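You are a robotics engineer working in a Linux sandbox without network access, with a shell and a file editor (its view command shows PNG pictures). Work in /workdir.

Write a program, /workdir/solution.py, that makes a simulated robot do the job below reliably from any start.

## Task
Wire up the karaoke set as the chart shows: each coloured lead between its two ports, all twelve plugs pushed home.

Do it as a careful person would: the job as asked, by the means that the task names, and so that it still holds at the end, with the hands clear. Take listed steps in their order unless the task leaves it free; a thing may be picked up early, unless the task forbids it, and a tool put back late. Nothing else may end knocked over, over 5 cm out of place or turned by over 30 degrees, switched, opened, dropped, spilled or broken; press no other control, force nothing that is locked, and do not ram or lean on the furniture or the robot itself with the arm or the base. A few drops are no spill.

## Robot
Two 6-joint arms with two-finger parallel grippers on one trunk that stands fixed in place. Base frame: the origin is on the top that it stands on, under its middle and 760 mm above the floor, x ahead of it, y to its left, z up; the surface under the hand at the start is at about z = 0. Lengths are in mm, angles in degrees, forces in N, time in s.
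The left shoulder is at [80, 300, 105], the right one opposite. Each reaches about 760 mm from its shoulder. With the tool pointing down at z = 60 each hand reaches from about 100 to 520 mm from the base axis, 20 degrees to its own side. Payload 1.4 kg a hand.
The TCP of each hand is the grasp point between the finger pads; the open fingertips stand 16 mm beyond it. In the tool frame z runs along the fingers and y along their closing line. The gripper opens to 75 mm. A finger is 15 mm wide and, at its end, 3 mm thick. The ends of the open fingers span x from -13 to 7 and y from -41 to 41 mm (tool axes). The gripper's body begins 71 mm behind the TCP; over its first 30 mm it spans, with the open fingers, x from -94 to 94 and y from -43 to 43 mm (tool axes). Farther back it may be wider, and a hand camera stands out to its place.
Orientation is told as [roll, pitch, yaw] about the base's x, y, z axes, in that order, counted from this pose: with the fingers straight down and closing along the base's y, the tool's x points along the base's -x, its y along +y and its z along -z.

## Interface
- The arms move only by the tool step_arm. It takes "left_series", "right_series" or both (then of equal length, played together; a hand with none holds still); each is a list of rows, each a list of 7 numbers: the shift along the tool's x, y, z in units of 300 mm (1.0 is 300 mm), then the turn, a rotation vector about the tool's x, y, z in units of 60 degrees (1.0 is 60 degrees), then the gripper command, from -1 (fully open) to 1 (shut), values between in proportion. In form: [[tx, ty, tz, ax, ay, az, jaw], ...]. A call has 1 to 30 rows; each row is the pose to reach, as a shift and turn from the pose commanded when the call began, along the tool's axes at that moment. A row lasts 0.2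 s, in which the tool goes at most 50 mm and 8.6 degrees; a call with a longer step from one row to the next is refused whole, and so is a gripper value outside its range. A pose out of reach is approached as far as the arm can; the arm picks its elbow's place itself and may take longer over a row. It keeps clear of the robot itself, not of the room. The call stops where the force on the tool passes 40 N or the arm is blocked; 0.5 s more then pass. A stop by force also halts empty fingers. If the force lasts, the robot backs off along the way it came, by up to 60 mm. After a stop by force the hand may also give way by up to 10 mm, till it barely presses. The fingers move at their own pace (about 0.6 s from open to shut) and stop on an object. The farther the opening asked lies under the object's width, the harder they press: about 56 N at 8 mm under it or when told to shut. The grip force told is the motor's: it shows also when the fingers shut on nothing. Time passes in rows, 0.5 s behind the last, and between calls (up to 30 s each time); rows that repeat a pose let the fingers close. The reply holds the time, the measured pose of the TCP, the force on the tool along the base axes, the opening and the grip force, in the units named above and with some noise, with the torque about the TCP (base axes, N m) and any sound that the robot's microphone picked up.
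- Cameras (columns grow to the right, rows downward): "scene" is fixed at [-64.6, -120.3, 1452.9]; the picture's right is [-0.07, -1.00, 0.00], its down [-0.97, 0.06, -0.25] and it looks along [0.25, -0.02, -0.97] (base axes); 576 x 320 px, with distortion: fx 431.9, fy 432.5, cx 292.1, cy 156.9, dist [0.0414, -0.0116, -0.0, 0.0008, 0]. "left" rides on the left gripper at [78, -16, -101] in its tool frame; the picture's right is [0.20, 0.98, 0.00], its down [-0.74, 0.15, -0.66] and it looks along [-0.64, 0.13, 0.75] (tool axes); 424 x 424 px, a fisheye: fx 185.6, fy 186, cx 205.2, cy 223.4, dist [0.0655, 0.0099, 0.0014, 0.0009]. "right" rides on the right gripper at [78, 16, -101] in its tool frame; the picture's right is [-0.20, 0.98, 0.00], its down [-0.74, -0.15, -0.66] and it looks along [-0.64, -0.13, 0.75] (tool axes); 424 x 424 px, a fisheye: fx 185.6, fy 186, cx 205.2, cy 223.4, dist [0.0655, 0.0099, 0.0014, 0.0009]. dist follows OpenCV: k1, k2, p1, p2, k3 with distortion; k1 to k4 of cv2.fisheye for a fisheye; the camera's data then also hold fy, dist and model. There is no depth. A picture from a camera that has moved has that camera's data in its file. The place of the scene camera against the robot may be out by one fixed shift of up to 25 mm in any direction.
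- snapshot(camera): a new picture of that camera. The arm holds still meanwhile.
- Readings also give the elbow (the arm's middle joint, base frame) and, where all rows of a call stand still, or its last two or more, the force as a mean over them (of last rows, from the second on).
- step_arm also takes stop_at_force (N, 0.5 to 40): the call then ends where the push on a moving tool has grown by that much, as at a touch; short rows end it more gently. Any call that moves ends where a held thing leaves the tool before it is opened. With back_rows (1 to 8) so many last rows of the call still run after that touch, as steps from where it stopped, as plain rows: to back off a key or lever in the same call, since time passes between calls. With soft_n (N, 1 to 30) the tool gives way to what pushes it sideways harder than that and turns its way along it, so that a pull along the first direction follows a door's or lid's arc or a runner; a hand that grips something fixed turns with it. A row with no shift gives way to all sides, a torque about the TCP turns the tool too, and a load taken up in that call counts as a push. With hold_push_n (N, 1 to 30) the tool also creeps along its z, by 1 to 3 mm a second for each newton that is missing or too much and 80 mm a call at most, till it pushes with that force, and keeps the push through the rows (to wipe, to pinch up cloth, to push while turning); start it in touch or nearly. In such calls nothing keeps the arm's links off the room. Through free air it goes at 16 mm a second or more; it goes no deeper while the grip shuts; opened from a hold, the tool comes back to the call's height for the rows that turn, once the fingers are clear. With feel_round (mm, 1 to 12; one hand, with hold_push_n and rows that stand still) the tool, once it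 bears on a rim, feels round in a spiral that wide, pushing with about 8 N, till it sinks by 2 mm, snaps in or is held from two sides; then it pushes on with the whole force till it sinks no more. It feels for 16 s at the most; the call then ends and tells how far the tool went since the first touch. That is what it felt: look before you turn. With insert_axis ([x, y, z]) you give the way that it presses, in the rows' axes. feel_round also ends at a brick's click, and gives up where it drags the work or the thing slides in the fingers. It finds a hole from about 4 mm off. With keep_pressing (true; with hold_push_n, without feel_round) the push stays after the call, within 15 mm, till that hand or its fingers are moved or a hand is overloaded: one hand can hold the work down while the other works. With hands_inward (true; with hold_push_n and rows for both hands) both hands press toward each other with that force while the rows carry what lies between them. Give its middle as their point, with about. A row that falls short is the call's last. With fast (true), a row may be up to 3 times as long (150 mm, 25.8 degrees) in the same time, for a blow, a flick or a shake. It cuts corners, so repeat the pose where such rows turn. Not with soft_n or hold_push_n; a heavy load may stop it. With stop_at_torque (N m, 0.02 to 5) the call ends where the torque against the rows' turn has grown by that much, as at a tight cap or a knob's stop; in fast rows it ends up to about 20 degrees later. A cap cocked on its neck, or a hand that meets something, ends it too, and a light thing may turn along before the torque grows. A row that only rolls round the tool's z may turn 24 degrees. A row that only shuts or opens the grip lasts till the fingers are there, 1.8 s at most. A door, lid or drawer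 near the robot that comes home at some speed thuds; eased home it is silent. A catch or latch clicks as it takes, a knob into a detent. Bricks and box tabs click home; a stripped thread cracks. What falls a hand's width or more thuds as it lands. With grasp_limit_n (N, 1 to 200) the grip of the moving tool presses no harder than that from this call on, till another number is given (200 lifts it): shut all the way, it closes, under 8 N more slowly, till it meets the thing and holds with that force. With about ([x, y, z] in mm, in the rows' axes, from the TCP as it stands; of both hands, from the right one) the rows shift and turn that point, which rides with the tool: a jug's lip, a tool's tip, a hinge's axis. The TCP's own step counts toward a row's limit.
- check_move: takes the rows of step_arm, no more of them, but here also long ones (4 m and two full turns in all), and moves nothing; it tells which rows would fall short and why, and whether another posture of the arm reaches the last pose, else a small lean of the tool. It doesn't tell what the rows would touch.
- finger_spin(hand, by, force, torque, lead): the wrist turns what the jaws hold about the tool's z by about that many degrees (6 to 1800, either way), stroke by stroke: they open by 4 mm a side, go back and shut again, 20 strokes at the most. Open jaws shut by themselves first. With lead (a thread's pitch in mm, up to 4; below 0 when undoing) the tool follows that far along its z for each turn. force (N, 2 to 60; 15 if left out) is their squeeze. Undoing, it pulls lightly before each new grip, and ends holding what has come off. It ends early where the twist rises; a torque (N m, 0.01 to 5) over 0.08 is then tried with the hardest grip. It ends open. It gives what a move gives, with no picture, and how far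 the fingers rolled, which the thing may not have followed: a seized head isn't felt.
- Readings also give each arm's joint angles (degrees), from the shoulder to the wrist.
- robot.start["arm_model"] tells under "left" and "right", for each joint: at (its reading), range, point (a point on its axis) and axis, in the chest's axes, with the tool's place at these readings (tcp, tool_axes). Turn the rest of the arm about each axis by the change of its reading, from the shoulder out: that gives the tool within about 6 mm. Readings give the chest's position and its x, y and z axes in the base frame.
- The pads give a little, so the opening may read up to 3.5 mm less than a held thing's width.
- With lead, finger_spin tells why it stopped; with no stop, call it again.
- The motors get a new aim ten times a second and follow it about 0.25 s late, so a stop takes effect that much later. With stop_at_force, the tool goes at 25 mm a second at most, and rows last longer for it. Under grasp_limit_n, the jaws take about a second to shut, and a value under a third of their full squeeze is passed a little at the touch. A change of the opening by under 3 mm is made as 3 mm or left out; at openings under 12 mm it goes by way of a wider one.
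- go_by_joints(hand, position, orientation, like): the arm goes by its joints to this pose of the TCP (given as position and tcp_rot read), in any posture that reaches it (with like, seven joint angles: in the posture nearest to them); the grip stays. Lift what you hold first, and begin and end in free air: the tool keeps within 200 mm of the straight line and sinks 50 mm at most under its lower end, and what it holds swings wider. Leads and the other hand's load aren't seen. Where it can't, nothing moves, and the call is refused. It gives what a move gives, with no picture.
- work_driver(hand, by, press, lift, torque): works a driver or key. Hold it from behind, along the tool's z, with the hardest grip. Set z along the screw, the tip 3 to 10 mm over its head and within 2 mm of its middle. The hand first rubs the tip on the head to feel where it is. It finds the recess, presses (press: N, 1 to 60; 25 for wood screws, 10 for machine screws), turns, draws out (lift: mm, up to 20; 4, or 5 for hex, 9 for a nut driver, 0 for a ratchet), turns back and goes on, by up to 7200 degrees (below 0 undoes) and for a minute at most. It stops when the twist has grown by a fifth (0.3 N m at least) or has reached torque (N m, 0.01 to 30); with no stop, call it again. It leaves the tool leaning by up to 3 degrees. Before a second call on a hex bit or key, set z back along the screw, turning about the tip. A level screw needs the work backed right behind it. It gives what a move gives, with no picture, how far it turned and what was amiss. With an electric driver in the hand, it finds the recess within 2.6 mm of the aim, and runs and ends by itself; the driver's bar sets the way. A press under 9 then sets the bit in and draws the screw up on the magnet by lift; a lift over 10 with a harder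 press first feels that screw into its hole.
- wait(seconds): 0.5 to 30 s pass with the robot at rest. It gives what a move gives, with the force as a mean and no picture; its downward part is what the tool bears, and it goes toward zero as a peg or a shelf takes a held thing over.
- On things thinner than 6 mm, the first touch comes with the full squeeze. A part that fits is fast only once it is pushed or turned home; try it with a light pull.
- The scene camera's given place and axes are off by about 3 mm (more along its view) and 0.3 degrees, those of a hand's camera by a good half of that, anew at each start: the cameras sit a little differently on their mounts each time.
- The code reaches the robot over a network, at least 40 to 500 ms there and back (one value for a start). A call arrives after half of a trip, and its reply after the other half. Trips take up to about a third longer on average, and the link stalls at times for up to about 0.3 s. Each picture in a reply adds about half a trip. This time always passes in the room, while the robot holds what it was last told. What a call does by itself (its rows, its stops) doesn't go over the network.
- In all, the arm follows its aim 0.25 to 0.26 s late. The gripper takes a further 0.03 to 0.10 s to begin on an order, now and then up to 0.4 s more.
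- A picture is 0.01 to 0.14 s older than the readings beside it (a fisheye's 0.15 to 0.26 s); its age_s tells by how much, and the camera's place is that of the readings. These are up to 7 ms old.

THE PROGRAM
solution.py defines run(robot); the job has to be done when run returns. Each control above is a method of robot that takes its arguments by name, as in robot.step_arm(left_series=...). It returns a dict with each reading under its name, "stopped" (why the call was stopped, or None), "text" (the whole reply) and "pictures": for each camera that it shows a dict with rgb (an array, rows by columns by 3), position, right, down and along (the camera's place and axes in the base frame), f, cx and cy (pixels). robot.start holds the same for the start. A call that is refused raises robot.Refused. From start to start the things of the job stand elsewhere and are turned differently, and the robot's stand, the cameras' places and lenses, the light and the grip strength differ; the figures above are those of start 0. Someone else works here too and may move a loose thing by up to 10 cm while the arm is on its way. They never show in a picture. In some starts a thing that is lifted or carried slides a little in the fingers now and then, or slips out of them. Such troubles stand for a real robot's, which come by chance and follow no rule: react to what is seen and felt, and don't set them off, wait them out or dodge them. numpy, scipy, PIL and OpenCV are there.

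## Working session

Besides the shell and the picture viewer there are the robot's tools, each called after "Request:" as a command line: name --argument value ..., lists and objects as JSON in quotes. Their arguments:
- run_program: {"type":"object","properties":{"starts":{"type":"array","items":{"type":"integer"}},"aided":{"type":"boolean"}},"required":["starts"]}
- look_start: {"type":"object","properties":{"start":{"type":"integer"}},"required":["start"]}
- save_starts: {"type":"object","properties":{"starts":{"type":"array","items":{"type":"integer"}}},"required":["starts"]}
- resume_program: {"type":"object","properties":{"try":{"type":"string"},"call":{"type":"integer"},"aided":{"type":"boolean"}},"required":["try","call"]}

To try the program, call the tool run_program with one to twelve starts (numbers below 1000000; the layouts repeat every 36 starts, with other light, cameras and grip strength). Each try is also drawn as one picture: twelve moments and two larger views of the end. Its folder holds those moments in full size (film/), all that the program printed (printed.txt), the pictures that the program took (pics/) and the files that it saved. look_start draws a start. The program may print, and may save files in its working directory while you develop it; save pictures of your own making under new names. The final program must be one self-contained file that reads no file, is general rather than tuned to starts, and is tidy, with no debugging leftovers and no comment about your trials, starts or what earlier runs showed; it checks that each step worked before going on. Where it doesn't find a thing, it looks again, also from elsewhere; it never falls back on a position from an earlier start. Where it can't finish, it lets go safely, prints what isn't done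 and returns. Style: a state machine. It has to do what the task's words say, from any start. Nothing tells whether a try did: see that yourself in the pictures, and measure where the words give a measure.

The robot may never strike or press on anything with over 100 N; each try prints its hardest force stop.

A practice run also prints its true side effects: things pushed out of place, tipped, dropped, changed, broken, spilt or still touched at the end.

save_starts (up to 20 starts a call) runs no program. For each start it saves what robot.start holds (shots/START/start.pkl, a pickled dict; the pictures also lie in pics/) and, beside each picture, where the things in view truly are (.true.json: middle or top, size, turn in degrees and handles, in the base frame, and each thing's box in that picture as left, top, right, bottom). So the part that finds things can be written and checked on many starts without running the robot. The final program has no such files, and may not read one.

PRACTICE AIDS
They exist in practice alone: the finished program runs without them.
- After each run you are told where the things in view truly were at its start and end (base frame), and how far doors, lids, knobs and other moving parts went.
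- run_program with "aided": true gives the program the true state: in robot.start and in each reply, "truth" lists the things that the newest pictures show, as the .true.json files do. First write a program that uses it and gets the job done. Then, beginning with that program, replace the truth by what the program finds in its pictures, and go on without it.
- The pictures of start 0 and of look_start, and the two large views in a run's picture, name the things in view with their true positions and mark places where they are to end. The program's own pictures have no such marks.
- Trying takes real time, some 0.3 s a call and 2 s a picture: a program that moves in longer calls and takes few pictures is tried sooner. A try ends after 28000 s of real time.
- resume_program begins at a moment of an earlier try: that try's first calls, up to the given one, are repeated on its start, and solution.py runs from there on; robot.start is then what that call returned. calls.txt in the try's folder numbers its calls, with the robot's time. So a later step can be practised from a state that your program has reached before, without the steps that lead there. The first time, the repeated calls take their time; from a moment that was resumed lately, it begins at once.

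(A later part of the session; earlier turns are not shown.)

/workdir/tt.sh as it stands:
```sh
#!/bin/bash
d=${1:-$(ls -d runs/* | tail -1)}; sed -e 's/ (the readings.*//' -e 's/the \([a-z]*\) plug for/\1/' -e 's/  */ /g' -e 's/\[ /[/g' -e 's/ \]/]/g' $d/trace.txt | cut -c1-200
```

View /workdir/runs/036_start10/film.png

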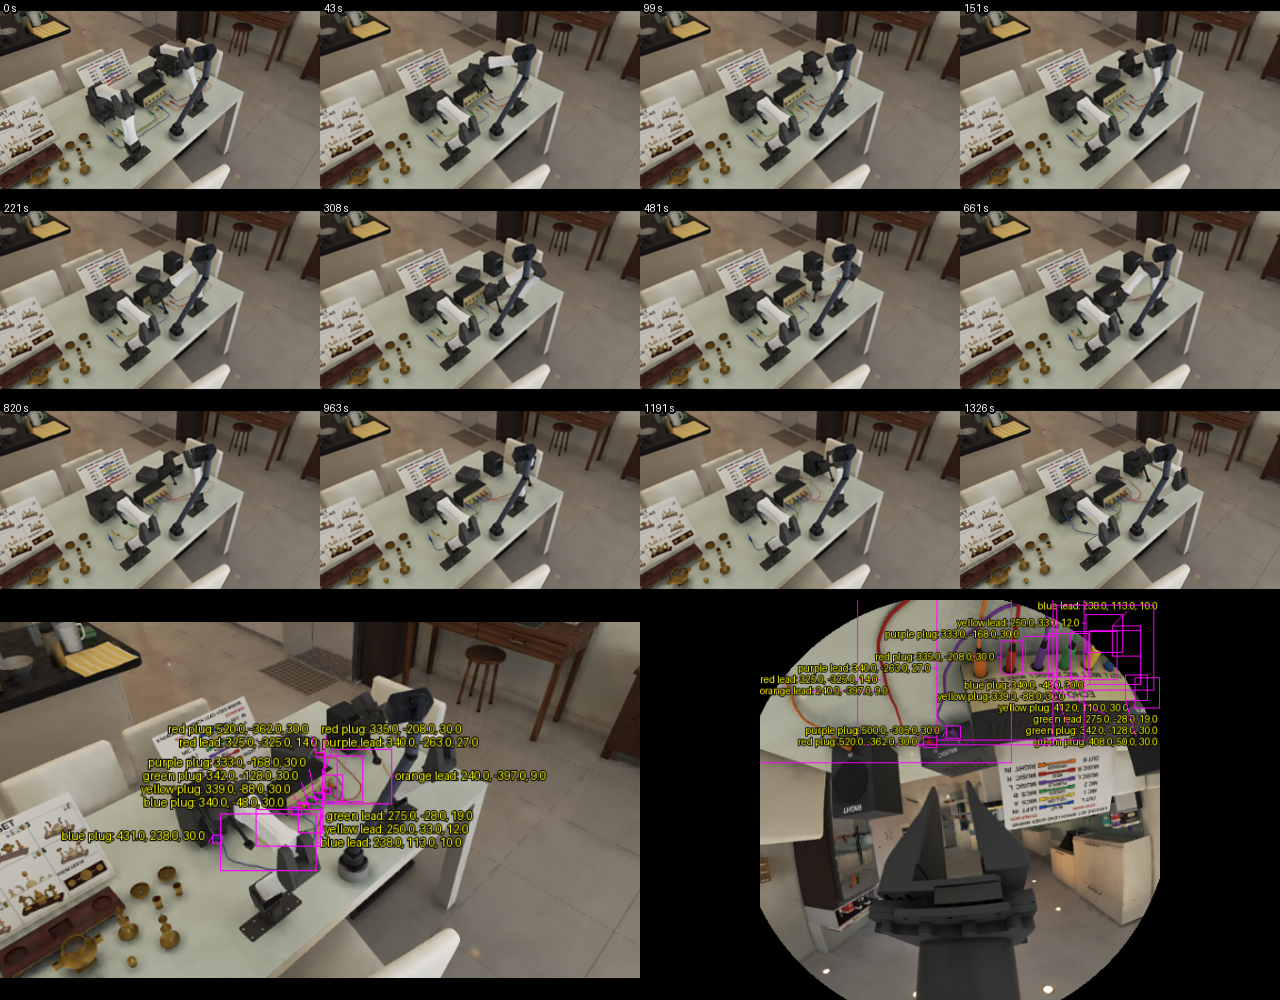

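```bash
cd /workdir && ./tt.sh runs/036_start10 | grep -vE "gap|CARRY|ENTER" | head -220
```

```text
 0 SURVEY None None
 34 LEFT(439,233,-0.4) MICS(417,79,-3.4) MIXER(349,-149,1.4) MUSIC(486,-300,-1.4) RIGHT(446,-523,-3.1) 
 bl(281,323,-0) ye(292,275,-2) gr(287,240,-3) gr(275,-31,-2) ye(282,-82,-1) bl(264,-119,-3) or(263,-176,-2) re(249,-223,2) pu(297,-265,-12) pu(234,-530,-13) re(267,-576,2) or(257,-615,-1)
 34 MAKE_ROOM purple MUSIC L right
 45 press 4.0 [-2.8 -8.3 -1.8] box [487.8 -301.2 -2.4] f [-3. 0. -0.]
 47 press 5.5 [-0.8 -12.6 0.7] box [488. -300.3 -2.4] f [-7. 0. -1.]
 49 press 7.0 [7.3 -19. 9.8] box [489.4 -301. -1.5] f [-4. 0. -0.]
 51 press 8.5 [15.8 -25.1 20.5] box [495.6 -306.5 1.1] f [-7. -1. -0.]
 53 press 10.0 [41.7 -22.6 53.7] box [499.1 -306.4 2.1] f [0. 0. 0.]
 59 note MUSIC False [499.1 -306.4 26. 2.1] [499.1 -306.4 26. 0.6 4.6 2.1]
 62 note MUSIC True [499.1 -306.4 26. 2.1] [510.1 -322.8 27.9 0.4 -0.3 14.3]
 62 LEFT(439,233,-0.4) MICS(417,79,-3.4) MIXER(349,-149,1.4) MUSIC(510,-323,14.3) RIGHT(446,-523,-3.1) 
 bl(281,323,-0) ye(292,275,-2) gr(287,240,-3) gr(275,-31,-2) ye(282,-82,-1) bl(264,-119,-3) or(263,-176,-2) re(249,-223,2) pu(297,-265,-12) pu(234,-530,-13) re(267,-576,2) or(257,-615,-1)
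 62 MAKE_ROOM purple MUSIC L right
 73 press 4.0 [-1.1 -10.1 -1.8] box [512. -324.5 12.6] f [-4. -1. -1.]
 75 press 5.5 [2.1 -13.9 2.2] box [512.1 -323.5 12.9] f [-6. -2. -1.]
 77 press 7.0 [12.4 -18. 11.7] box [513.4 -324.8 13.3] f [-5. -2. 1.]
 79 press 8.5 [36.1 -11.8 40.4] box [515.1 -327.4 13.1] f [-1. -0. -1.]
 81 press 10.0 [43.3 -11.3 47.8] box [521.5 -332.2 15.9] f [-1. 0. -0.]
 87 note MUSIC True [523.6 -334.6 26.2 18.6] [523.6 -330.5 27.3 0.8 -0.1 20.7]
 87 LEFT(439,233,-0.4) MICS(417,79,-3.4) MIXER(349,-149,1.4) MUSIC(524,-330,20.7) RIGHT(446,-523,-3.1) 
 bl(281,323,-0) ye(292,275,-2) gr(287,240,-3) gr(275,-31,-2) ye(282,-82,-1) bl(264,-119,-3) or(263,-176,-2) re(249,-223,2) pu(297,-265,-12) pu(234,-530,-13) re(267,-576,2) or(257,-615,-1)
 87 LOCATE yellow MIXER MIC 1 right
 91 PICK yellow MIXER MIC 1 right tilt 46 0 [280.5 -81.1 6.1 -3.4 -1.9] spot None
 98 hold [16.5 0. -8.5 -2.4 0.] 13.3 f [-1. 0. 2.]
 113 P2.0 > -4.2 side -0.2 up -0.5 f [-2. 0. -1.]
 115 P3.5 > -6.8 side 0.0 up -0.3 f [-1. -0. -3.]
 115 PUSH yellow MIXER MIC 1 right
 116 T6.0 > -16.8 side 0.7 up -3.9 f [-1. 3. -2.]
 117 T6.0 > -22.4 side 0.8 up -2.3 f [-3. 2. -2.]
 118 T6.0 > -26.9 side 0.8 up -1.6 f [-3. 2. -1.]
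 119 ! None snap []
 119 T6.0 > -31.7 side 0.8 up -1.8 f [-2. 3. -2.]
 122 VERIFY yellow MIXER MIC 1 right
 126 measure MIC 1 True 0.0 seen 1.2 sharp 0.11 True [349.5 -148.2 1.3]
 126 LOCATE red MIXER MUSIC R right
 140 PICK red MIXER MUSIC R right tilt 20 0 [248.7 -221.6 4.4 -2.5 2.1] spot [310. -305.6]
 147 hold [7.9 0. -9.2 23.9 0.] 10.5 f [1. 1. 4.]
 148 LAY_DOWN red MIXER MUSIC R right
 154 LOCATE purple MIXER MUSIC L right
 162 PICK purple MIXER MUSIC L right tilt 46 0 [295.8 -266.7 4.8 -3. -13.6] spot [310. -338.7]
 169 hold [7.2 0. -10.2 -2.4 0.] 10.5 f [-1. 1. 4.]
 170 LAY_DOWN purple MIXER MUSIC L right
 176 LOCATE orange MIXER OUT R right
 180 PICK orange MIXER OUT R right tilt 46 0 [261.4 -173.4 6.8 -1. -0.4] spot None
 187 hold [13.8 0. -8.7 -2.8 0.] 13.3 f [-0. 0. 2.]
 202 P2.0 > -2.8 side -1.2 up -1.3 f [0. 2. -1.]
 204 P3.5 > -5.8 side -1.2 up -1.6 f [0. -0. -2.]
 204 PUSH orange MIXER OUT R right
 205 T6.0 > -13.2 side -1.0 up -5.4 f [1. 2. -5.]
 206 T6.0 > -19.4 side -1.3 up -3.8 f [1. 2. -5.]
 207 T6.0 > -24.1 side -1.4 up -2.6 f [-3. 2. -2.]
 208 T6.0 > -28.4 side -1.4 up -2.0 f [-1. 2. -2.]
 209 ! None snap []
 209 T6.0 > -32.5 side -1.3 up -1.9 f [-3. 2. -2.]
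 212 VERIFY orange MIXER OUT R right
 216 measure OUT R True 0.0 seen 0.7 sharp 0.12 True [349.1 -148.5 1.1]
 216 LOCATE red MIXER MUSIC R right
 220 PICK red MIXER MUSIC R right tilt 46 0 [307.9 -304.2 5.1 -1.5 -16.6] spot None
 227 hold [14.1 0. -9.9 -2.6 0.] 10.8 f [-1. -1. 2.]
 244 P2.0 > -4.1 side -0.2 up -1.0 f [-1. -1. -0.]
 246 P3.5 > -5.5 side 0.0 up -0.1 f [-2. -0. -3.]
 246 PUSH red MIXER MUSIC R right
 247 T6.0 > -10.4 side -0.1 up -0.9 f [0. 3. -4.]
 248 T6.0 > -13.1 side -0.1 up -0.7 f [-4. 2. 0.]
 249 T6.0 > -14.9 side -0.2 up -0.7 f [-5. 3. 0.]
 250 ! None snap []
 250 T6.0 > -16.9 side -0.1 up -0.6 f [-3. 2. -0.]
 253 VERIFY red MIXER MUSIC R right
 257 measure MUSIC R True 0.0 seen 0.1 sharp 0.14 True [348.9 -148.7 1.]
 257 measure OUT R True 0.0 seen -0.3 sharp 0.11 True [348.9 -148.7 1.]
 257 LOCATE purple MIXER MUSIC L right
 261 PICK purple MIXER MUSIC L right tilt 46 0 [309.2 -339.6 4.1 -3.4 -47.6] spot None
 268 hold [14.9 0. -10.4 -2.5 0.] 10.5 f [-1. -0. 3.]
 283 P2.0 > -4.9 side 0.8 up -1.8 f [-2. 1. -2.]
 285 P3.5 > -7.0 side 0.1 up -0.6 f [-0. 1. -2.]
 285 PUSH purple MIXER MUSIC L right
 286 T6.0 > -12.3 side 0.2 up -1.2 f [-1. 2. -3.]
 287 T6.0 > -15.0 side 0.4 up -0.9 f [-4. 2. -1.]
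 288 ! None snap []
 288 T6.0 > -17.1 side 0.3 up -0.9 f [-3. 3. -0.]
 291 VERIFY purple MIXER MUSIC L right
 295 measure MUSIC L True 0.0 seen -1.5 sharp 0.21 True [349. -148.6 1.1]
 295 measure MUSIC R True 0.0 seen -0.6 sharp 0.13 True [349. -148.6 1.1]
 295 LOCATE green MIXER MIC 2 right
 304 PICK green MIXER MIC 2 right tilt 20 0 [272.6 -29.9 6.5 -2.1 -2.] spot [295. 6.1]
 311 hold [9.3 0. -6.1 23.9 0.] 13.6 f [1. 1. 1.]
 312 LAY_DOWN green MIXER MIC 2 right
 318 LOCATE blue MIXER OUT L right
 322 PICK blue MIXER OUT L right tilt 46 0 [263.4 -118.2 6.8 -1.2 -3.1] spot None
 329 hold [15. 0. -9.2 -2.7 0.] 13.3 f [-1. 1. 3.]
 346 P2.0 > -5.8 side 1.1 up -1.0 f [-0. 0. -0.]
 346 PUSH blue MIXER OUT L right
 347 T6.0 > -17.7 side 1.9 up -3.8 f [-1. 2. -5.]
 348 T6.0 > -24.6 side 1.9 up -2.0 f [-1. 4. -2.]
 349 T6.0 > -28.7 side 1.8 up -1.1 f [-3. 2. -0.]
 350 T6.0 > -32.8 side 1.8 up -1.0 f [-5. 2. -2.]
 351 ! None snap []
 351 T6.0 > -35.6 side 1.8 up -0.8 f [-5. 4. 1.]
 354 VERIFY blue MIXER OUT L right
 358 measure OUT L True 0.0 seen -0.5 sharp 0.24 True [349.1 -148.1 0.9]
 358 measure MIC 1 True 0.0 seen 1.5 sharp 0.12 True [349.1 -148.1 0.9]
 358 LOCATE green MIXER MIC 2 right
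 362 PICK green MIXER MIC 2 right tilt 46 0 [293.2 0.6 7.2 -0.4 5.6] spot None
 369 hold [16.4 0. -8.5 -2.2 0.] 13.3 f [-0. -1. 2.]
 384 P2.0 > -5.9 side 0.5 up -0.6 f [-1. 0. -1.]
 386 P3.5 > -8.8 side -0.0 up -0.4 f [-2. -1. -4.]
 386 PUSH green MIXER MIC 2 right
 387 T6.0 > -17.0 side 0.3 up -3.7 f [-0. 3. -3.]
 388 T6.0 > -23.5 side 0.3 up -2.9 f [-3. 4. -3.]
 389 T6.0 > -27.8 side 0.0 up -1.7 f [-2. 2. -2.]
 390 T6.0 > -32.3 side 0.4 up -1.5 f [-2. 3. -1.]
 391 ! None snap []
 391 T6.0 > -34.7 side 0.3 up -1.0 f [-3. 3. -1.]
 394 VERIFY green MIXER MIC 2 right
 398 measure MIC 2 True 0.0 seen -0.2 sharp 0.14 True [349. -148.4 1.2]
 398 measure MIC 1 True 0.0 seen 0.9 sharp 0.12 True [349. -148.4 1.2]
 398 measure MUSIC L True 0.0 seen -1.4 sharp 0.22 True [349. -148.4 1.2]
 398 LOCATE purple MUSIC L right
 401 LOCATE purple MUSIC L right
 415 PICK purple MUSIC L right tilt 0 14 [240.3 -459.5 4.6 -2.3 -32.] spot [385. -375.5]
 422 hold [7.5 0. -6.4 43.8 0.] 10.8 f [-2. -0. 0.]
 423 LAY_DOWN purple MUSIC L right
 429 LOCATE purple MUSIC L right
 433 PICK purple MUSIC L right tilt 46 14 [381.8 -380.1 4.8 -2.6 27.5] spot None
 440 hold [17.3 0. -9.5 -2.1 0.] 10.1 f [-0. 0. 3.]
 445 note MUSIC False [523.6 -330.5 27.3 20.7] [523.6 -330.5 27.3 0.8 -0.1 20.7]
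 460 P2.0 > -5.1 side -0.9 up -1.0 f [1. -0. 0.]
 462 P3.5 > -6.6 side -1.6 up -1.4 f [-1. -1. -0.]
 462 PUSH purple MUSIC L right
 463 T6.0 > -11.4 side -0.9 up -2.7 f [-4. 0. -0.]
 464 T6.0 > -12.9 side -1.6 up -2.6 f [-8. 1. -1.]
 465 T6.0 > -13.6 side -1.3 up -2.2 f [-8. -0. -1.]
 466 T7.5 > -18.2 side -2.3 up -2.4 f [-8. 1. -3.]
 467 ! None snap []
 467 T7.5 > -20.7 side -2.4 up -1.9 f [-7. -0. -2.]
 470 VERIFY purple MUSIC L right
 474 note MUSIC True [524.7 -333.1 26. 21.3] [526.4 -328.5 26.7 0.7 0. 19.8]
 474 measure L True 0.0 seen -0.6 sharp 0.12 True [526.4 -328.5 19.8]
 476 LOCATE green MICS B left
 479 LOCATE green MICS B left
 483 PICK green MICS B left tilt 46 0 [272.9 148.6 7.4 0. 12.5] spot None
 490 hold [15.3 0. -8.7 -2.6 0.] 13.6 f [-0. 0. 3.]
 495 note MICS True [417.3 78.7 30. -3.4] [414.2 77. 29.2 0.3 3.1 -0.9]
 505 P2.0 > -7.2 side -0.7 up -1.3 f [2. -2. -1.]
 505 PUSH green MICS B left
 506 T6.0 > -16.3 side -2.6 up -2.8 f [-2. 3. -4.]
 507 T6.0 > -22.7 side -2.8 up -2.6 f [-4. 3. -2.]
 508 T6.0 > -25.5 side -3.0 up -1.8 f [-5. 3. -2.]
 509 T6.0 > -28.5 side -3.0 up -1.6 f [-7. 3. -1.]
 510 T6.0 > -31.3 side -3.0 up -1.3 f [-4. 0. 0.]
 511 ! None snap []
 511 T6.0 > -33.9 side -3.2 up -1.6 f [-6. 3. -1.]
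 514 VERIFY green MICS B left
 518 measure B True 0.0 seen -1.2 sharp 0.15 True [417.3 79. -3.6]
 520 LOCATE red MUSIC R right
 524 PICK red MUSIC R right tilt 46 -14 [264.2 -574. 4.8 -1.7 -13.6] spot None
 531 hold [15.2 0. -9.8 -2.2 0.] 10.1 f [-1. 2. 3.]
 546 P2.0 > -2.7 side -0.4 up -0.8 f [-0. -1. -1.]
 548 P3.5 > -4.4 side -0.2 up -0.9 f [-4. -1. -1.]
 550 P3.5 > -4.6 side -0.2 up -0.6 f [-1. -1. -0.]
 550 PUSH red MUSIC R right
 551 T6.0 > -9.5 side -0.9 up -1.5 f [-6. -1. -1.]
 552 T6.0 > -11.8 side -0.7 up -1.3 f [-6. 0. -2.]
 553 ! None snap []
 553 T6.0 > -13.9 side -0.5 up -1.1 f [-9. -1. -0.]
 556 VERIFY red MUSIC R right
 560 measure R True 0.0 seen -0.1 sharp 0.15 True [526.5 -330.7 19.1]
 560 measure L True 0.0 seen 0.2 sharp 0.15 True [526.5 -330.7 19.1]
 562 LOCATE yellow MICS A left
 566 PICK yellow MICS A left tilt 46 0 [290.6 269.8 6.7 -1.4 9.6] spot None
 573 hold [14.8 0. -9.1 -2.4 0.] 13.3 f [-2. -2. 3.]
 588 P2.0 > -6.0 side -0.9 up -2.2 f [-2. 0. -2.]
 590 P3.5 > -10.6 side 0.3 up -0.4 f [-0. 0. -2.]
 590 PUSH yellow MICS A left
 591 T6.0 > -19.4 side -0.1 up -3.4 f [-1. 1. -4.]
 592 T6.0 > -26.2 side -1.1 up -2.1 f [-4. 3. -4.]
 593 T6.0 > -31.2 side -1.3 up -1.3 f [-4. 3. -2.]
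 594 ! None snap []
 594 T6.0 > -36.0 side -1.4 up -1.2 f [-4. 3. -3.]
 597 VERIFY yellow MICS A left
 601 note MICS True [415. 77.7 29.5 -2.9] [417.9 79.2 29.2 -0.4 0.1 -3.6]
 601 measure A True 0.0 seen -0.0 sharp 0.14 True [417.9 79.2 -3.6]
 601 measure B True 0.0 seen -1.0 sharp 0.15 True [417.9 79.2 -3.6]
 603 LOCATE orange RIGHT IN right
 607 PICK orange RIGHT IN right tilt 46 0 [255.1 -619.4 5.9 -2.4 15.7] spot None
 614 hold [17. 0. -8.9 -2. 0.] 13.3 f [-0. 0. 3.]
 631 P2.0 > -7.4 side -0.4 up -2.0 f [-0. 1. -3.]
 631 PUSH orange RIGHT IN right
 632 T6.0 > -17.1 side -1.2 up -5.5 f [-4. 3. -4.]
 633 T6.0 > -22.6 side -1.0 up -4.2 f [-5. 3. -2.]
 634 T6.0 > -27.0 side -0.7 up -3.3 f [-5. 2. -3.]
 635 ! None snap []
 635 T6.0 > -31.2 side -1.0 up -3.1 f [-5. 3. -2.]
 638 VERIFY orange RIGHT IN right
 642 measure IN True 0.0 seen -0.5 sharp 0.15 True [446.4 -523.5 -2.]
 644 LOCATE blue LEFT IN left
 648 PICK blue LEFT IN left tilt 46 0 [281.7 324.5 6.5 -2.1 -15.4] spot None
 656 hold [15.8 0. -7.7 -2.3 0.] 13.3 f [-3. -1. 2.]
 661 note LEFT True [439.4 233.5 30. -0.4] [432.6 234.6 32.8 0.2 1.6 1.]
 671 P2.0 > -6.1 side -0.5 up -4.3 f [-3. 1. -0.]
 671 PUSH blue LEFT IN left
 672 T6.0 > -15.3 side -1.5 up -9.8 f [-3. 1. -5.]
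 673 T6.0 > -23.2 side -2.2 up -7.4 f [-0. 1. -5.]
 674 T6.0 > -28.0 side -2.6 up -5.2 f [-5. 1. -4.]
 675 T6.0 > -32.2 side -3.1 up -5.0 f [-5. 2. -4.]
 676 ! None snap []
 676 T6.0 > -35.7 side -3.3 up -4.9 f [-5. 2. -3.]
 679 VERIFY blue LEFT IN left
 683 note LEFT True [437.7 233.2 28.5 -3.1] [438.4 236.9 29.6 -0.3 -0.3 -2.1]
 683 measure IN True 0.0 seen -0.4 sharp 0.14 True [438.4 236.9 -2.1]
 685 VERIFY blue MIXER OUT L right
 689 measure OUT L True 0.0 seen -0.8 sharp 0.25 True [348.7 -146.7 1.3]
 689 measure MIC 1 True 0.0 seen 1.6 sharp 0.12 True [348.7 -146.7 1.3]
 691 VERIFY yellow MICS A left
 695 measure A True 0.0 seen -1.0 sharp 0.15 True [416.5 77.5 -3.8]
 695 measure B True 0.0 seen -1.4 sharp 0.16 True [416.5 77.5 -3.8]
 697 VERIFY green MIXER MIC 2 right
 701 measure MIC 2 True 0.0 seen -0.3 sharp 0.14 True [348.7 -146.9 1.5]
 701 measure MUSIC L True 0.0 seen -1.1 sharp 0.21 True [348.7 -146.9 1.5]
```

View /workdir/runs/036_start18/film.png

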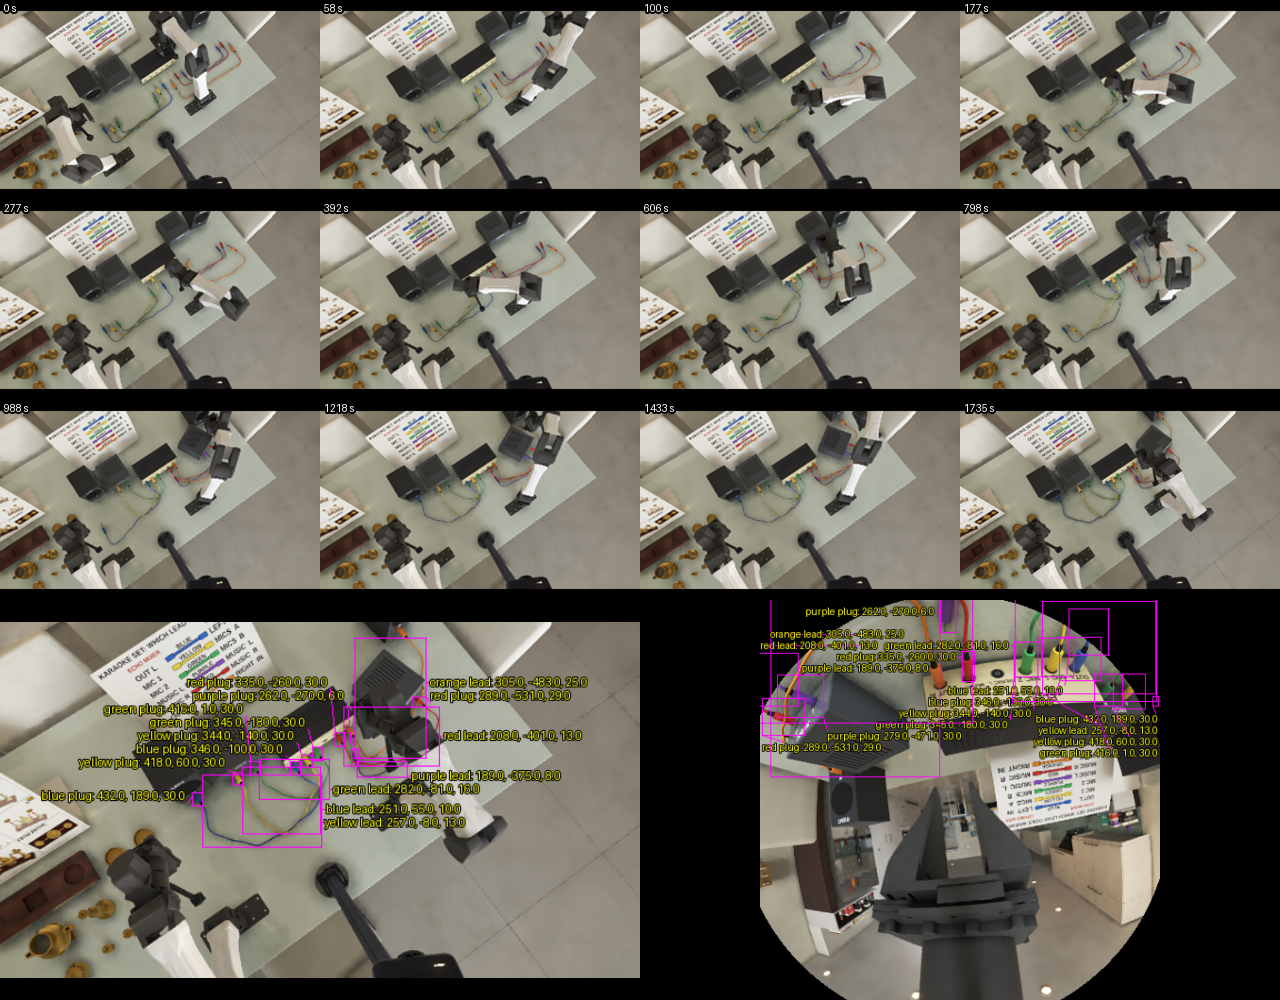

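```bash
cd /workdir && ./tt.sh runs/036_start18 | grep -vE "gap|CARRY|ENTER|T6.0|measure|None snap" | head -220
```

```text
 0 SURVEY None None
 34 LEFT(440,186,-0.1) MICS(425,31,-0.4) MIXER(361,-199,0.3) MUSIC(458,-423,-0.5) RIGHT(465,-579,-10.9) 
 bl(257,267,4) ye(232,228,4) gr(242,183,-7) gr(234,-89,-9) ye(266,-129,-0) bl(273,-175,0) or(238,-229,-3) re(283,-274,1) pu(269,-319,5) pu(277,-593,3) re(284,-629,-1) or(222,-668,-3)
 34 LOCATE red MIXER MUSIC R right
 55 PICK red MIXER MUSIC R right tilt 20 0 [282.8 -274.1 5.2 -1.7 0.5] spot [310. -358.1]
 62 hold [8.3 0. -8.5 23.7 0.] 10.8 f [0. 0. 2.]
 63 LAY_DOWN red MIXER MUSIC R right
 69 LOCATE yellow MIXER MIC 1 right
 73 PICK yellow MIXER MIC 1 right tilt 46 0 [264.7 -127.5 7.3 -0.7 0.1] spot None
 80 hold [16.6 0. -7.6 -2.1 0.] 13.9 f [-2. -2. 3.]
 97 P2.0 > -4.5 side 0.9 up -1.0 f [-1. 2. -0.]
 99 P3.5 > -6.4 side -0.4 up -0.7 f [-2. -1. -3.]
 99 PUSH yellow MIXER MIC 1 right
 108 VERIFY yellow MIXER MIC 1 right
 112 LOCATE purple MIXER MUSIC L right
 117 TROUBLE no way to lay purple MIXER MUSIC L elsewhere
 117 RECOVER purple MIXER MUSIC L right
 118 LOCATE purple MIXER MUSIC L right
 123 TROUBLE no way to lay purple MIXER MUSIC L elsewhere
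 123 RECOVER purple MIXER MUSIC L right
 124 LOCATE orange MIXER OUT R right
 171 PICK orange MIXER OUT R right tilt 0 0 [237.5 -228.1 7.2 -0.3 -2.1] spot [295. -396.1]
 178 hold [6.4 0. -5.8 44. 0.] 13.9 f [-1. 0. 3.]
 179 LAY_DOWN orange MIXER OUT R right
 185 LOCATE red MIXER MUSIC R right
 189 PICK red MIXER MUSIC R right tilt 46 0 [307.9 -356. 5.5 -1.1 -11.5] spot None
 196 hold [14. 0. -9.8 -2.2 0.] 10.5 f [-2. 0. 4.]
 211 P2.0 > -3.3 side 0.3 up -0.2 f [-0. 1. -2.]
 213 P3.5 > -4.2 side -0.2 up 0.0 f [-3. -1. -1.]
 215 P3.5 > -4.4 side 0.3 up 0.1 f [-1. 1. -1.]
 217 P3.5 > -6.2 side -0.2 up 0.4 f [-4. 1. -1.]
 217 PUSH red MIXER MUSIC R right
 222 VERIFY red MIXER MUSIC R right
 226 LOCATE orange MIXER OUT R right
 230 PICK orange MIXER OUT R right tilt 46 0 [300.2 -377.1 5.9 -3.3 -47.6] spot None
 237 hold [15.2 0. -6.9 -2.4 0.] 13.9 f [-2. 0. 3.]
 252 P2.0 > -6.8 side -0.8 up -4.6 f [3. -0. -0.]
 252 PUSH orange MIXER OUT R right
 260 T7.5 > -28.2 side -1.3 up -1.8 f [-2. 3. -6.]
 263 VERIFY orange MIXER OUT R right
 267 LOCATE green MIXER MIC 2 right
 276 PICK green MIXER MIC 2 right tilt 20 0 [273.7 -89.1 7.4 -0.3 2.6] spot [295. -53.1]
 283 hold [8.1 0. -6.7 23.6 0.] 13.6 f [1. 1. 2.]
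 284 LAY_DOWN green MIXER MIC 2 right
 290 LOCATE blue MIXER OUT L right
 294 PICK blue MIXER OUT L right tilt 46 0 [273.1 -175.1 7.3 -0.8 1.1] spot None
 301 hold [15.8 0. -9.3 -2.3 0.] 13.6 f [-2. -0. 4.]
 316 P2.0 > -5.3 side 0.9 up -0.8 f [-0. 0. -1.]
 318 P3.5 > -11.3 side 0.4 up -1.6 f [0. 1. -2.]
 318 PUSH blue MIXER OUT L right
 325 VERIFY blue MIXER OUT L right
 329 LOCATE green MIXER MIC 2 right
 333 PICK green MIXER MIC 2 right tilt 46 0 [295. -57.4 7.3 -0.3 4.8] spot None
 340 hold [16.6 0. -8.4 -2. 0.] 13.3 f [-1. -2. 3.]
 355 P2.0 > -6.4 side 0.4 up -4.0 f [0. -0. -2.]
 355 PUSH green MIXER MIC 2 right
 365 VERIFY green MIXER MIC 2 right
 369 note MIXER True [354.7 -196. 30. -0.5] [353.6 -199.6 30. 0.1 0.4 -0.2]
 369 LOCATE purple MUSIC L right
 373 PICK purple MUSIC L right tilt 46 0 [275.2 -594.4 5.3 -1.8 2.2] spot None
 380 hold [17.6 0. -8.5 -2. 0.] 10.5 f [0. 2. 2.]
 395 P2.0 > -3.4 side -0.5 up -0.7 f [-0. -0. -1.]
 397 P3.5 > -5.3 side 0.3 up -0.0 f [-3. 1. -2.]
 399 P3.5 > -6.7 side -0.8 up 0.0 f [-2. 0. 1.]
 399 PUSH purple MUSIC L right
 404 VERIFY purple MUSIC L right
 410 LOCATE green MICS B left
 413 LOCATE green MICS B left
 417 PICK green MICS B left tilt 39 0 [235.1 119.2 6.8 -1.2 45.9] spot None
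 424 hold [18.8 0. -8.5 5.2 0.] 13.9 f [-2. -2. 5.]
 441 P2.0 > -7.2 side -1.4 up -0.5 f [-1. 0. -1.]
 441 PUSH green MICS B left
 450 VERIFY green MICS B left
 456 LOCATE red MUSIC R right
 460 PICK red MUSIC R right tilt 46 0 [281. -626.5 5.5 -1. -18.2] spot None
 467 hold [16. 0. -9.9 -2.4 0.] 10.2 f [-1. 1. 2.]
 482 P2.0 > -1.0 side -0.6 up -0.5 f [-1. -1. 0.]
 484 P3.5 > -2.0 side -0.5 up -0.3 f [-3. -0. 1.]
 486 P3.5 > -1.9 side -0.2 up -0.0 f [-3. 0. 0.]
 488 P3.5 > -3.2 side -0.5 up 0.3 f [-6. 2. 1.]
 490 P3.5 > -3.6 side -0.3 up -0.3 f [-4. -0. 1.]
 492 P3.5 > -3.7 side -0.2 up -0.3 f [-4. 1. 0.]
 494 P3.5 > -4.2 side -0.3 up -0.1 f [-4. 0. 1.]
 496 P3.5 > -4.6 side -0.2 up -0.4 f [-6. 1. 2.]
 498 P3.5 > -4.9 side -0.4 up -0.1 f [-6. 0. 0.]
 500 P3.5 > -4.9 side -0.4 up -0.0 f [-6. -0. 2.]
 502 P3.5 > -5.1 side 0.2 up 0.2 f [-5. 1. 4.]
 504 P3.5 > -5.1 side -0.2 up -0.0 f [-6. 0. 0.]
 506 P3.5 > -5.0 side -0.1 up 0.1 f [-4. 1. 1.]
 508 P3.5 > -5.3 side -0.6 up -0.1 f [-4. -0. -1.]
 510 P3.5 > -4.9 side -0.3 up 0.3 f [-6. 2. 2.]
 512 P3.5 > -5.6 side -0.6 up 0.0 f [-4. -0. 1.]
 514 P3.5 > -5.8 side -0.1 up 0.4 f [-4. 0. 1.]
 516 P3.5 > -6.0 side 0.1 up -0.4 f [-4. 1. -1.]
 516 TROUBLE red MUSIC R did not find its hole
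 516 RECOVER red MUSIC R right
 517 LAY_DOWN red MUSIC R right
 521 SEARCH red MUSIC R right
 527 note MUSIC False [462.5 -424.2 27.6 -0.2] [462.5 -424.2 27.6 -0.2 -0.2 -0.2]
 527 LEFT(440,186,-0.1) MICS(425,32,-1.2) MIXER(354,-200,-0.2) MUSIC(462,-424,-0.2) RIGHT(465,-579,-10.9) 
 bl(256,264,4) ye(231,222,21) pu(290,-493,25) re(308,-558,26) or(217,-672,24)
 529 LOCATE yellow MICS A left
 533 PICK yellow MICS A left tilt 46 0 [231.3 221.3 6.5 -1.4 22.3] spot None
 540 hold [16.7 0. -8.9 -2. 0.] 13.9 f [-3. 2. 7.]
 557 P2.0 > -6.9 side -0.4 up -0.4 f [1. 0. -1.]
 557 PUSH yellow MICS A left
 565 VERIFY yellow MICS A left
 571 LOCATE orange RIGHT IN right
 575 PICK orange RIGHT IN right tilt 46 0 [216.7 -669.9 6.6 -1.1 20.5] spot None
 582 hold [17.6 0. -8.2 -1.8 0.] 13.6 f [-0. 1. 2.]
 599 P2.0 > -13.9 side 20.2 up -16.4 f [-12. -6. 21.]
 599 PUSH orange RIGHT IN right
 603 ! stopped in row 1 (right hand): the force on the tool passed its limit at 42 N
 603 TROUBLE the right arm was stopped: stopped in row 1 (right hand): the force on the tool passed its limit at 42 N
 603 RECOVER orange RIGHT IN right
 606 VERIFY orange RIGHT IN right
 610 note RIGHT True [467.3 -587. 27.1 -8.3] [481.5 -597.9 29.9 0.9 0.6 3.8]
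 610 REGRIP orange RIGHT IN right
 617 TROUBLE the fingers do not hold orange RIGHT IN by its body
 617 RECOVER orange RIGHT IN right
 620 VERIFY orange RIGHT IN right
 624 note RIGHT True [485.8 -606.7 29.8 7.1] [497. -602.8 27.5 -0.1 -1.4 -3.1]
 624 TROUBLE orange RIGHT IN is not in its port
 624 RECOVER orange RIGHT IN right
 625 SEARCH orange RIGHT IN right
 628 note MUSIC False [462.5 -424.2 27.6 -0.2] [462.5 -424.2 27.6 -0.2 -0.2 -0.2]
 628 LEFT(440,186,-0.1) MICS(427,31,-0.2) MIXER(354,-200,-0.2) MUSIC(462,-424,-0.2) RIGHT(497,-603,-3.1) 
 bl(256,265,3) pu(292,-480,24) re(308,-549,26) or(441,-606,21)
 630 LOCATE blue LEFT IN left
 666 PICK blue LEFT IN left tilt 0 0 [257.7 266.6 6.3 -1.9 -6.4] spot [310. 230.6]
 673 hold [8. 0. -7.6 43.9 0.] 13.9 f [1. -1. 5.]
 674 LAY_DOWN blue LEFT IN left
 680 LOCATE blue LEFT IN left
 684 PICK blue LEFT IN left tilt 46 0 [320.8 230.4 6.7 -1.1 -29.9] spot None
 691 hold [16. 0. -9.2 -2.2 0.] 13.9 f [-1. -0. 5.]
 706 P2.0 > -5.0 side 0.4 up -0.0 f [0. -0. -2.]
 708 P3.5 > -8.1 side 0.1 up -0.1 f [1. -1. -2.]
 708 PUSH blue LEFT IN left
 717 VERIFY blue LEFT IN left
 721 note LEFT True [444. 186.3 28.2 -3.5] [441.2 189.1 27.4 -0.4 -0.8 -1.8]
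 723 LOCATE red MUSIC R right
 727 PICK red MUSIC R right tilt 46 0 [312.9 -551.6 8.2 2.3 25.] spot None
 730 TROUBLE red MUSIC R is no longer where it was
 730 RECOVER red MUSIC R right
 731 LOCATE purple MIXER MUSIC L right
 735 PICK purple MIXER MUSIC L right tilt 46 0 [290.4 -493.6 14.9 2.5 25.6] spot None
 738 TROUBLE purple MIXER MUSIC L is no longer where it was
 738 RECOVER purple MIXER MUSIC L right
 739 LOCATE red MUSIC R right
 743 PICK red MUSIC R right tilt 46 0 [312.2 -549.5 9.8 3.9 27.] spot None
 746 TROUBLE red MUSIC R is no longer where it was
 746 RECOVER red MUSIC R right
 747 LOCATE purple MIXER MUSIC L right
 751 PICK purple MIXER MUSIC L right tilt 46 0 [293.4 -494.2 8.1 1.6 26.2] spot None
 758 hold [17.4 0. -7.7 -1.7 0.] 10.2 f [-1. 0. 2.]
 760 TROUBLE purple MIXER MUSIC L does not show between the fingers
 760 RECOVER purple MIXER MUSIC L right
 760 LAY_DOWN purple MIXER MUSIC L right
 766 LOCATE red MUSIC R right
 770 PICK red MUSIC R right tilt 46 0 [296.9 -551.6 9.7 3.3 26.4] spot None
 773 TROUBLE red MUSIC R is no longer where it was
 773 RECOVER red MUSIC R right
 774 LOCATE orange RIGHT IN right
 778 PICK orange RIGHT IN right tilt 46 0 [436.3 -603.1 7.2 0.4 21.5] spot None
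 785 hold [15.4 0. -7.7 -1.9 0.] 13.9 f [-0. -1. 1.]
 790 note RIGHT True [497. -602.8 27.5 -3.1] [488.3 -608.2 29.8 -1.2 0.2 -8.2]
 800 P2.0 > -10.1 side 0.2 up -7.8 f [-1. 1. -0.]
 800 PUSH orange RIGHT IN right
 803 T7.5 > -15.0 side 14.6 up -14.7 f [-9. 2. -1.]
 804 T9.0 > -18.0 side 16.8 up -18.5 f [-10. 1. -0.]
 805 T9.0 > -18.7 side 16.7 up -16.8 f [-12. 3. 1.]
 806 T10.0 > -23.2 side 15.6 up -19.6 f [-11. 3. -0.]
 807 T10.0 > -26.0 side 15.6 up -18.5 f [-11. 3. 0.]
 808 T10.0 > -29.6 side 16.1 up -18.9 f [-12. 2. -1.]
 809 T10.0 > -32.6 side 16.7 up -18.8 f [-12. 3. 0.]
 810 T10.0 > -35.7 side 17.4 up -19.2 f [-12. 2. 1.]
 811 T10.0 > -39.4 side 18.4 up -20.4 f [-11. 2. -1.]
 812 T10.0 > -43.1 side 19.1 up -20.0 f [-12. 2. -0.]
 815 VERIFY orange RIGHT IN right
 819 note RIGHT True [487.3 -606.3 28.6 -7.5] [521.6 -614.5 28.5 -0.5 -0.5 3.9]
 819 TROUBLE orange RIGHT IN is not in its port
 819 RECOVER orange RIGHT IN right
 820 SEARCH orange RIGHT IN right
 829 LEFT(441,189,-1.8) MICS(427,31,-0.2) MIXER(354,-200,-0.2) MUSIC(462,-424,-0.2) RIGHT(522,-614,3.9) 
 pu(288,-502,33) re(322,-575,31) or(475,-622,14)
 829 LOCATE purple MIXER MUSIC L right
 832 SEARCH purple MIXER MUSIC L right
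 841 LEFT(441,189,-1.8) MICS(427,31,-0.2) MIXER(354,-200,-0.2) MUSIC(462,-424,-0.2) RIGHT(522,-614,3.9) 
 pu(264,-264,12) re(326,-586,26) or(475,-622,14)
 841 LOCATE purple MIXER MUSIC L right
 844 LOCATE red MUSIC R right
 848 PICK red MUSIC R right tilt 46 0 [320.3 -559.9 8.7 2.8 33.7] spot None
 851 TROUBLE red MUSIC R is no longer where it was
 851 RECOVER red MUSIC R right
 852 LOCATE purple MIXER MUSIC L right
 855 SEARCH purple MIXER MUSIC L right
 864 LEFT(441,189,-1.8) MICS(427,31,-0.2) MIXER(354,-200,-0.2) MUSIC(462,-424,-0.2) RIGHT(522,-614,3.9) 
 pu(290,-516,32) re(320,-574,32) or(473,-623,17)
 864 LOCATE purple MIXER MUSIC L right
 868 PICK purple MIXER MUSIC L right tilt 46 0 [290.6 -509.7 14.1 1.7 33.6] spot None
 871 TROUBLE purple MIXER MUSIC L is no longer where it was
 871 RECOVER purple MIXER MUSIC L right
 872 LOCATE orange RIGHT IN right
 875 SEARCH orange RIGHT IN right
 901 LEFT(441,189,-1.8) MICS(427,31,-0.2) MIXER(354,-200,-0.2) MUSIC(462,-424,-0.2) RIGHT(522,-614,3.9) 
 re(321,-574,32) or(475,-622,19)
 901 SEARCH orange RIGHT IN left
 912 LEFT(441,189,-1.8) MICS(427,31,-0.2) MIXER(354,-200,-0.2) MUSIC(462,-424,-0.2) RIGHT(522,-614,3.9) 
 pu(265,-265,11) re(326,-585,29) or(475,-622,19)
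 912 LOCATE orange RIGHT IN right
 916 PICK orange RIGHT IN right tilt 46 0 [471.4 -622.1 3.8 -3.4 16.5] spot None
 923 hold [17. 0. -7.7 -1.9 0.] 13.9 f [-2. 5. 0.]
 938 P2.0 > -7.7 side -0.7 up -0.2 f [0. 1. -2.]
 938 PUSH orange RIGHT IN right
 947 VERIFY orange RIGHT IN right
 948 TROUBLE no clear way for the right hand to [463. -624. 115.]
 948 RECOVER orange RIGHT IN right
 950 LOCATE purple MIXER MUSIC L right
 953 SEARCH purple MIXER MUSIC L right
 972 note MUSIC False [462.5 -424.2 27.6 -0.2] [462.5 -424.2 27.6 -0.2 -0.2 -0.2]
```

```bash
cd /workdir && ./tt.sh runs/036_start18 | awk '$1>=373 && $1<=527' | cut -c1-170
```

```text
 373 PICK purple MUSIC L right tilt 46 0 [275.2 -594.4 5.3 -1.8 2.2] spot None
 380 hold [17.6 0. -8.5 -2. 0.] 10.5 f [0. 2. 2.]
 382 CARRY purple MUSIC L right
 388 gap 14.9 side -3.1 up -24.6 box [461.1 -424. 28.1 0.4] held [0.2 -10.3 -2.2 -0.] f [0. -0. 1.]
 388 ENTER purple MUSIC L right
 390 gap 7.6 side -1.7 up 0.3 box [461.2 -424.7 27.3 0.4] held [0.7 -10.2 -2.1 -0.] f [-1. 1. -0.]
 392 gap 2.6 side 0.9 up -0.4 box [461.6 -424.3 27.4 0.3] held [0.5 -10. -2.1 -0.] f [1. -0. 0.]
 394 gap -1.5 side -0.3 up 0.2 box [461.7 -424.1 27.4 0.3] held [0.4 -9.6 -1.9 -0.] f [-2. -1. 0.]
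 395 P2.0 > -3.4 side -0.5 up -0.7 f [-0. -0. -1.]
 396 gap -2.9 side -0.3 up 0.1 box [462.2 -423.8 27.8 0.3] held [0.5 -9.9 -1.9 -0.] f [-0. -0. -1.]
 397 P3.5 > -5.3 side 0.3 up -0.0 f [-3. 1. -2.]
 398 gap -5.4 side -0.2 up 0.0 box [462.1 -424.2 28. 0.2] held [0.7 -9.8 -2. -0.] f [-3. 1. -2.]
 399 P3.5 > -6.7 side -0.8 up 0.0 f [-2. 0. 1.]
 399 PUSH purple MUSIC L right
 400 T6.0 > -11.1 side -0.6 up -1.0 f [-5. 1. -3.]
 401 ! None snap []
 401 T6.0 > -13.3 side -0.5 up -0.8 f [-5. 2. -2.]
 404 VERIFY purple MUSIC L right
 408 measure L True 0.0 seen 0.3 sharp 0.15 True [459.4 -422.8 0.2]
 410 LOCATE green MICS B left
 413 LOCATE green MICS B left
 417 PICK green MICS B left tilt 39 0 [235.1 119.2 6.8 -1.2 45.9] spot None
 424 hold [18.8 0. -8.5 5.2 0.] 13.9 f [-2. -2. 5.]
 426 CARRY green MICS B left
 432 gap 11.5 side 0.4 up -23.1 box [424. 29.9 28.4 -1.4] held [1.3 -9.2 4.8 -0.] f [-0. -0. 0.]
 432 ENTER green MICS B left
 434 gap 5.4 side -1.5 up 0.3 box [423.3 28.4 28.4 -1.5] held [1.4 -8.9 4.8 -0.] f [-1. 2. 0.]
 436 gap 4.0 side -0.5 up 1.7 box [423.9 28.8 28.4 -1.4] held [1.1 -9.3 4.7 -0.] f [0. 1. -0.]
 438 gap 2.4 side -0.8 up -0.6 box [423.3 28.2 28.6 -1.4] held [1.4 -9.1 4.8 -0.] f [0. 0. -0.]
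 440 gap -2.9 side 1.0 up 0.6 box [423.4 28.4 28.5 -1.6] held [1.5 -9.1 5.1 -0.] f [0. -1. -1.]
 441 P2.0 > -7.2 side -1.4 up -0.5 f [-1. 0. -1.]
 441 PUSH green MICS B left
 442 T6.0 > -17.6 side -3.0 up 0.7 f [-3. 2. -3.]
 443 T6.0 > -24.5 side -3.3 up 0.5 f [-5. 3. -3.]
 444 T6.0 > -27.5 side -3.7 up 0.4 f [-6. 3. -1.]
 445 T6.0 > -30.5 side -3.7 up 0.2 f [-6. 3. -2.]
 446 T6.0 > -33.5 side -3.9 up 0.2 f [-6. 3. -1.]
 447 ! None snap []
 447 T6.0 > -36.9 side -4.0 up 0.3 f [-6. 1. -2.]
 450 VERIFY green MICS B left
 454 measure B True 0.0 seen -0.8 sharp 0.15 True [425.5 31.5 -1.2]
 456 LOCATE red MUSIC R right
 460 PICK red MUSIC R right tilt 46 0 [281. -626.5 5.5 -1. -18.2] spot None
 467 hold [16. 0. -9.9 -2.4 0.] 10.2 f [-1. 1. 2.]
 469 CARRY red MUSIC R right
 475 gap 13.0 side -0.6 up -23.6 box [461. -424.9 27.8 -0.7] held [0.1 -10.3 -2.5 -0.] f [-0. -1. 1.]
 475 ENTER red MUSIC R right
 477 gap 7.8 side -1.0 up -1.5 box [461.9 -425.4 27.3 -0.3] held [0. -9.9 -2.3 -0.] f [-1. 0. 1.]
 479 gap 3.4 side -0.4 up 1.1 box [461.9 -425.2 27.1 -0.3] held [0.1 -10.1 -2.2 -0.] f [0. -0. 0.]
 481 gap 0.4 side -0.4 up 0.0 box [462.2 -424.6 26.9 -0.3] held [0.5 -10.1 -2.1 -0.] f [-4. 0. 2.]
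 482 P2.0 > -1.0 side -0.6 up -0.5 f [-1. -1. 0.]
 483 gap -0.9 side -0.3 up 0.0 box [462.3 -424.3 27.4 -0.3] held [0.6 -10.1 -2. -0.] f [-1. -1. 0.]
 484 P3.5 > -2.0 side -0.5 up -0.3 f [-3. -0. 1.]
 485 gap -1.5 side -0.3 up -0.1 box [462.8 -424. 27.8 -0.2] held [0.6 -10. -1.9 -0.] f [-3. -0. 1.]
 486 P3.5 > -1.9 side -0.2 up -0.0 f [-3. 0. 0.]
 487 gap -2.2 side -0.3 up -0.1 box [462.6 -424.2 27.7 -0.2] held [0.5 -10.1 -1.8 -0.] f [-3. 0. 0.]
 488 P3.5 > -3.2 side -0.5 up 0.3 f [-6. 2. 1.]
 489 gap -3.2 side -0.3 up -0.2 box [462.6 -424.2 27.5 -0.2] held [0.3 -9.8 -1.7 -0.] f [-6. 2. 1.]
 490 P3.5 > -3.6 side -0.3 up -0.3 f [-4. -0. 1.]
 491 gap -3.3 side -0.3 up -0.3 box [462.9 -424.2 27.6 -0.1] held [0.3 -9.8 -1.7 -0.] f [-4. -0. 1.]
 492 P3.5 > -3.7 side -0.2 up -0.3 f [-4. 1. 0.]
 493 gap -3.9 side -0.3 up -0.2 box [462.7 -424.4 27.6 -0.1] held [0.2 -10.1 -1.6 -0.] f [-4. 1. 0.]
 494 P3.5 > -4.2 side -0.3 up -0.1 f [-4. 0. 1.]
 495 gap -4.1 side -0.3 up -0.4 box [462.8 -424.3 27.5 -0.] held [0.2 -9.8 -1.6 -0.] f [-4. 0. 1.]
 496 P3.5 > -4.6 side -0.2 up -0.4 f [-6. 1. 2.]
 497 gap -4.7 side -0.3 up -0.2 box [462.7 -424.3 27.3 -0.1] held [0.4 -10.1 -1.6 -0.] f [-6. 1. 2.]
 498 P3.5 > -4.9 side -0.4 up -0.1 f [-6. 0. 0.]
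 499 gap -4.8 side -0.2 up -0.1 box [462.8 -424. 27.6 0.] held [0.6 -9.8 -1.5 -0.] f [-6. 0. 0.]
 500 P3.5 > -4.9 side -0.4 up -0.0 f [-6. -0. 2.]
 501 gap -5.1 side -0.3 up -0.0 box [462.7 -423.9 27.4 -0.] held [0.5 -10. -1.5 -0.] f [-6. -0. 2.]
 502 P3.5 > -5.1 side 0.2 up 0.2 f [-5. 1. 4.]
 503 gap -5.0 side -0.2 up 0.1 box [462.8 -424.2 27.5 -0.1] held [0.6 -9.9 -1.5 -0.] f [-5. 1. 4.]
 504 P3.5 > -5.1 side -0.2 up -0.0 f [-6. 0. 0.]
 505 gap -4.9 side -0.2 up 0.1 box [463. -424. 27.5 0.] held [0.8 -9.9 -1.4 -0.] f [-6. 0. 0.]
 506 P3.5 > -5.0 side -0.1 up 0.1 f [-4. 1. 1.]
 507 gap -5.3 side -0.3 up 0.2 box [462.6 -424.5 27.6 0.] held [0.4 -9.9 -1.4 -0.] f [-4. 1. 1.]
 508 P3.5 > -5.3 side -0.6 up -0.1 f [-4. -0. -1.]
 509 gap -5.0 side -0.3 up 0.1 box [462.9 -424.1 28.1 0.] held [0.6 -9.7 -1.3 -0.] f [-4. -0. -1.]
 510 P3.5 > -4.9 side -0.3 up 0.3 f [-6. 2. 2.]
 511 gap -5.2 side -0.3 up 0.0 box [462.7 -424.3 27.5 -0.1] held [0.3 -9.9 -1.4 -0.] f [-6. 2. 2.]
 512 P3.5 > -5.6 side -0.6 up 0.0 f [-4. -0. 1.]
 513 gap -5.7 side -0.4 up 0.1 box [462.5 -424.2 27.5 -0.1] held [0.2 -10.1 -1.3 -0.] f [-4. -0. 1.]
 514 P3.5 > -5.8 side -0.1 up 0.4 f [-4. 0. 1.]
 515 gap -5.9 side -0.2 up -0.1 box [462.5 -424.2 27.6 -0.2] held [0.3 -9.8 -1. -0.] f [-4. 0. 1.]
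 516 P3.5 > -6.0 side 0.1 up -0.4 f [-4. 1. -1.]
 516 TROUBLE red MUSIC R did not find its hole
 516 RECOVER red MUSIC R right
 517 LAY_DOWN red MUSIC R right
 519 ! stopped in row 14 (right hand): the held thing left the tool; the commanded pose is now the measured one None []
 519 TROUBLE the right arm was stopped: stopped in row 14 (right hand): the held thing left the tool; the commanded pose is now the measured one
 521 SEARCH red MUSIC R right
 527 note MUSIC False [462.5 -424.2 27.6 -0.2] [462.5 -424.2 27.6 -0.2 -0.2 -0.2]
 527 LEFT(440,186,-0.1) MICS(425,32,-1.2) MIXER(354,-200,-0.2) MUSIC(462,-424,-0.2) RIGHT(465,-579,-10.9) 
```

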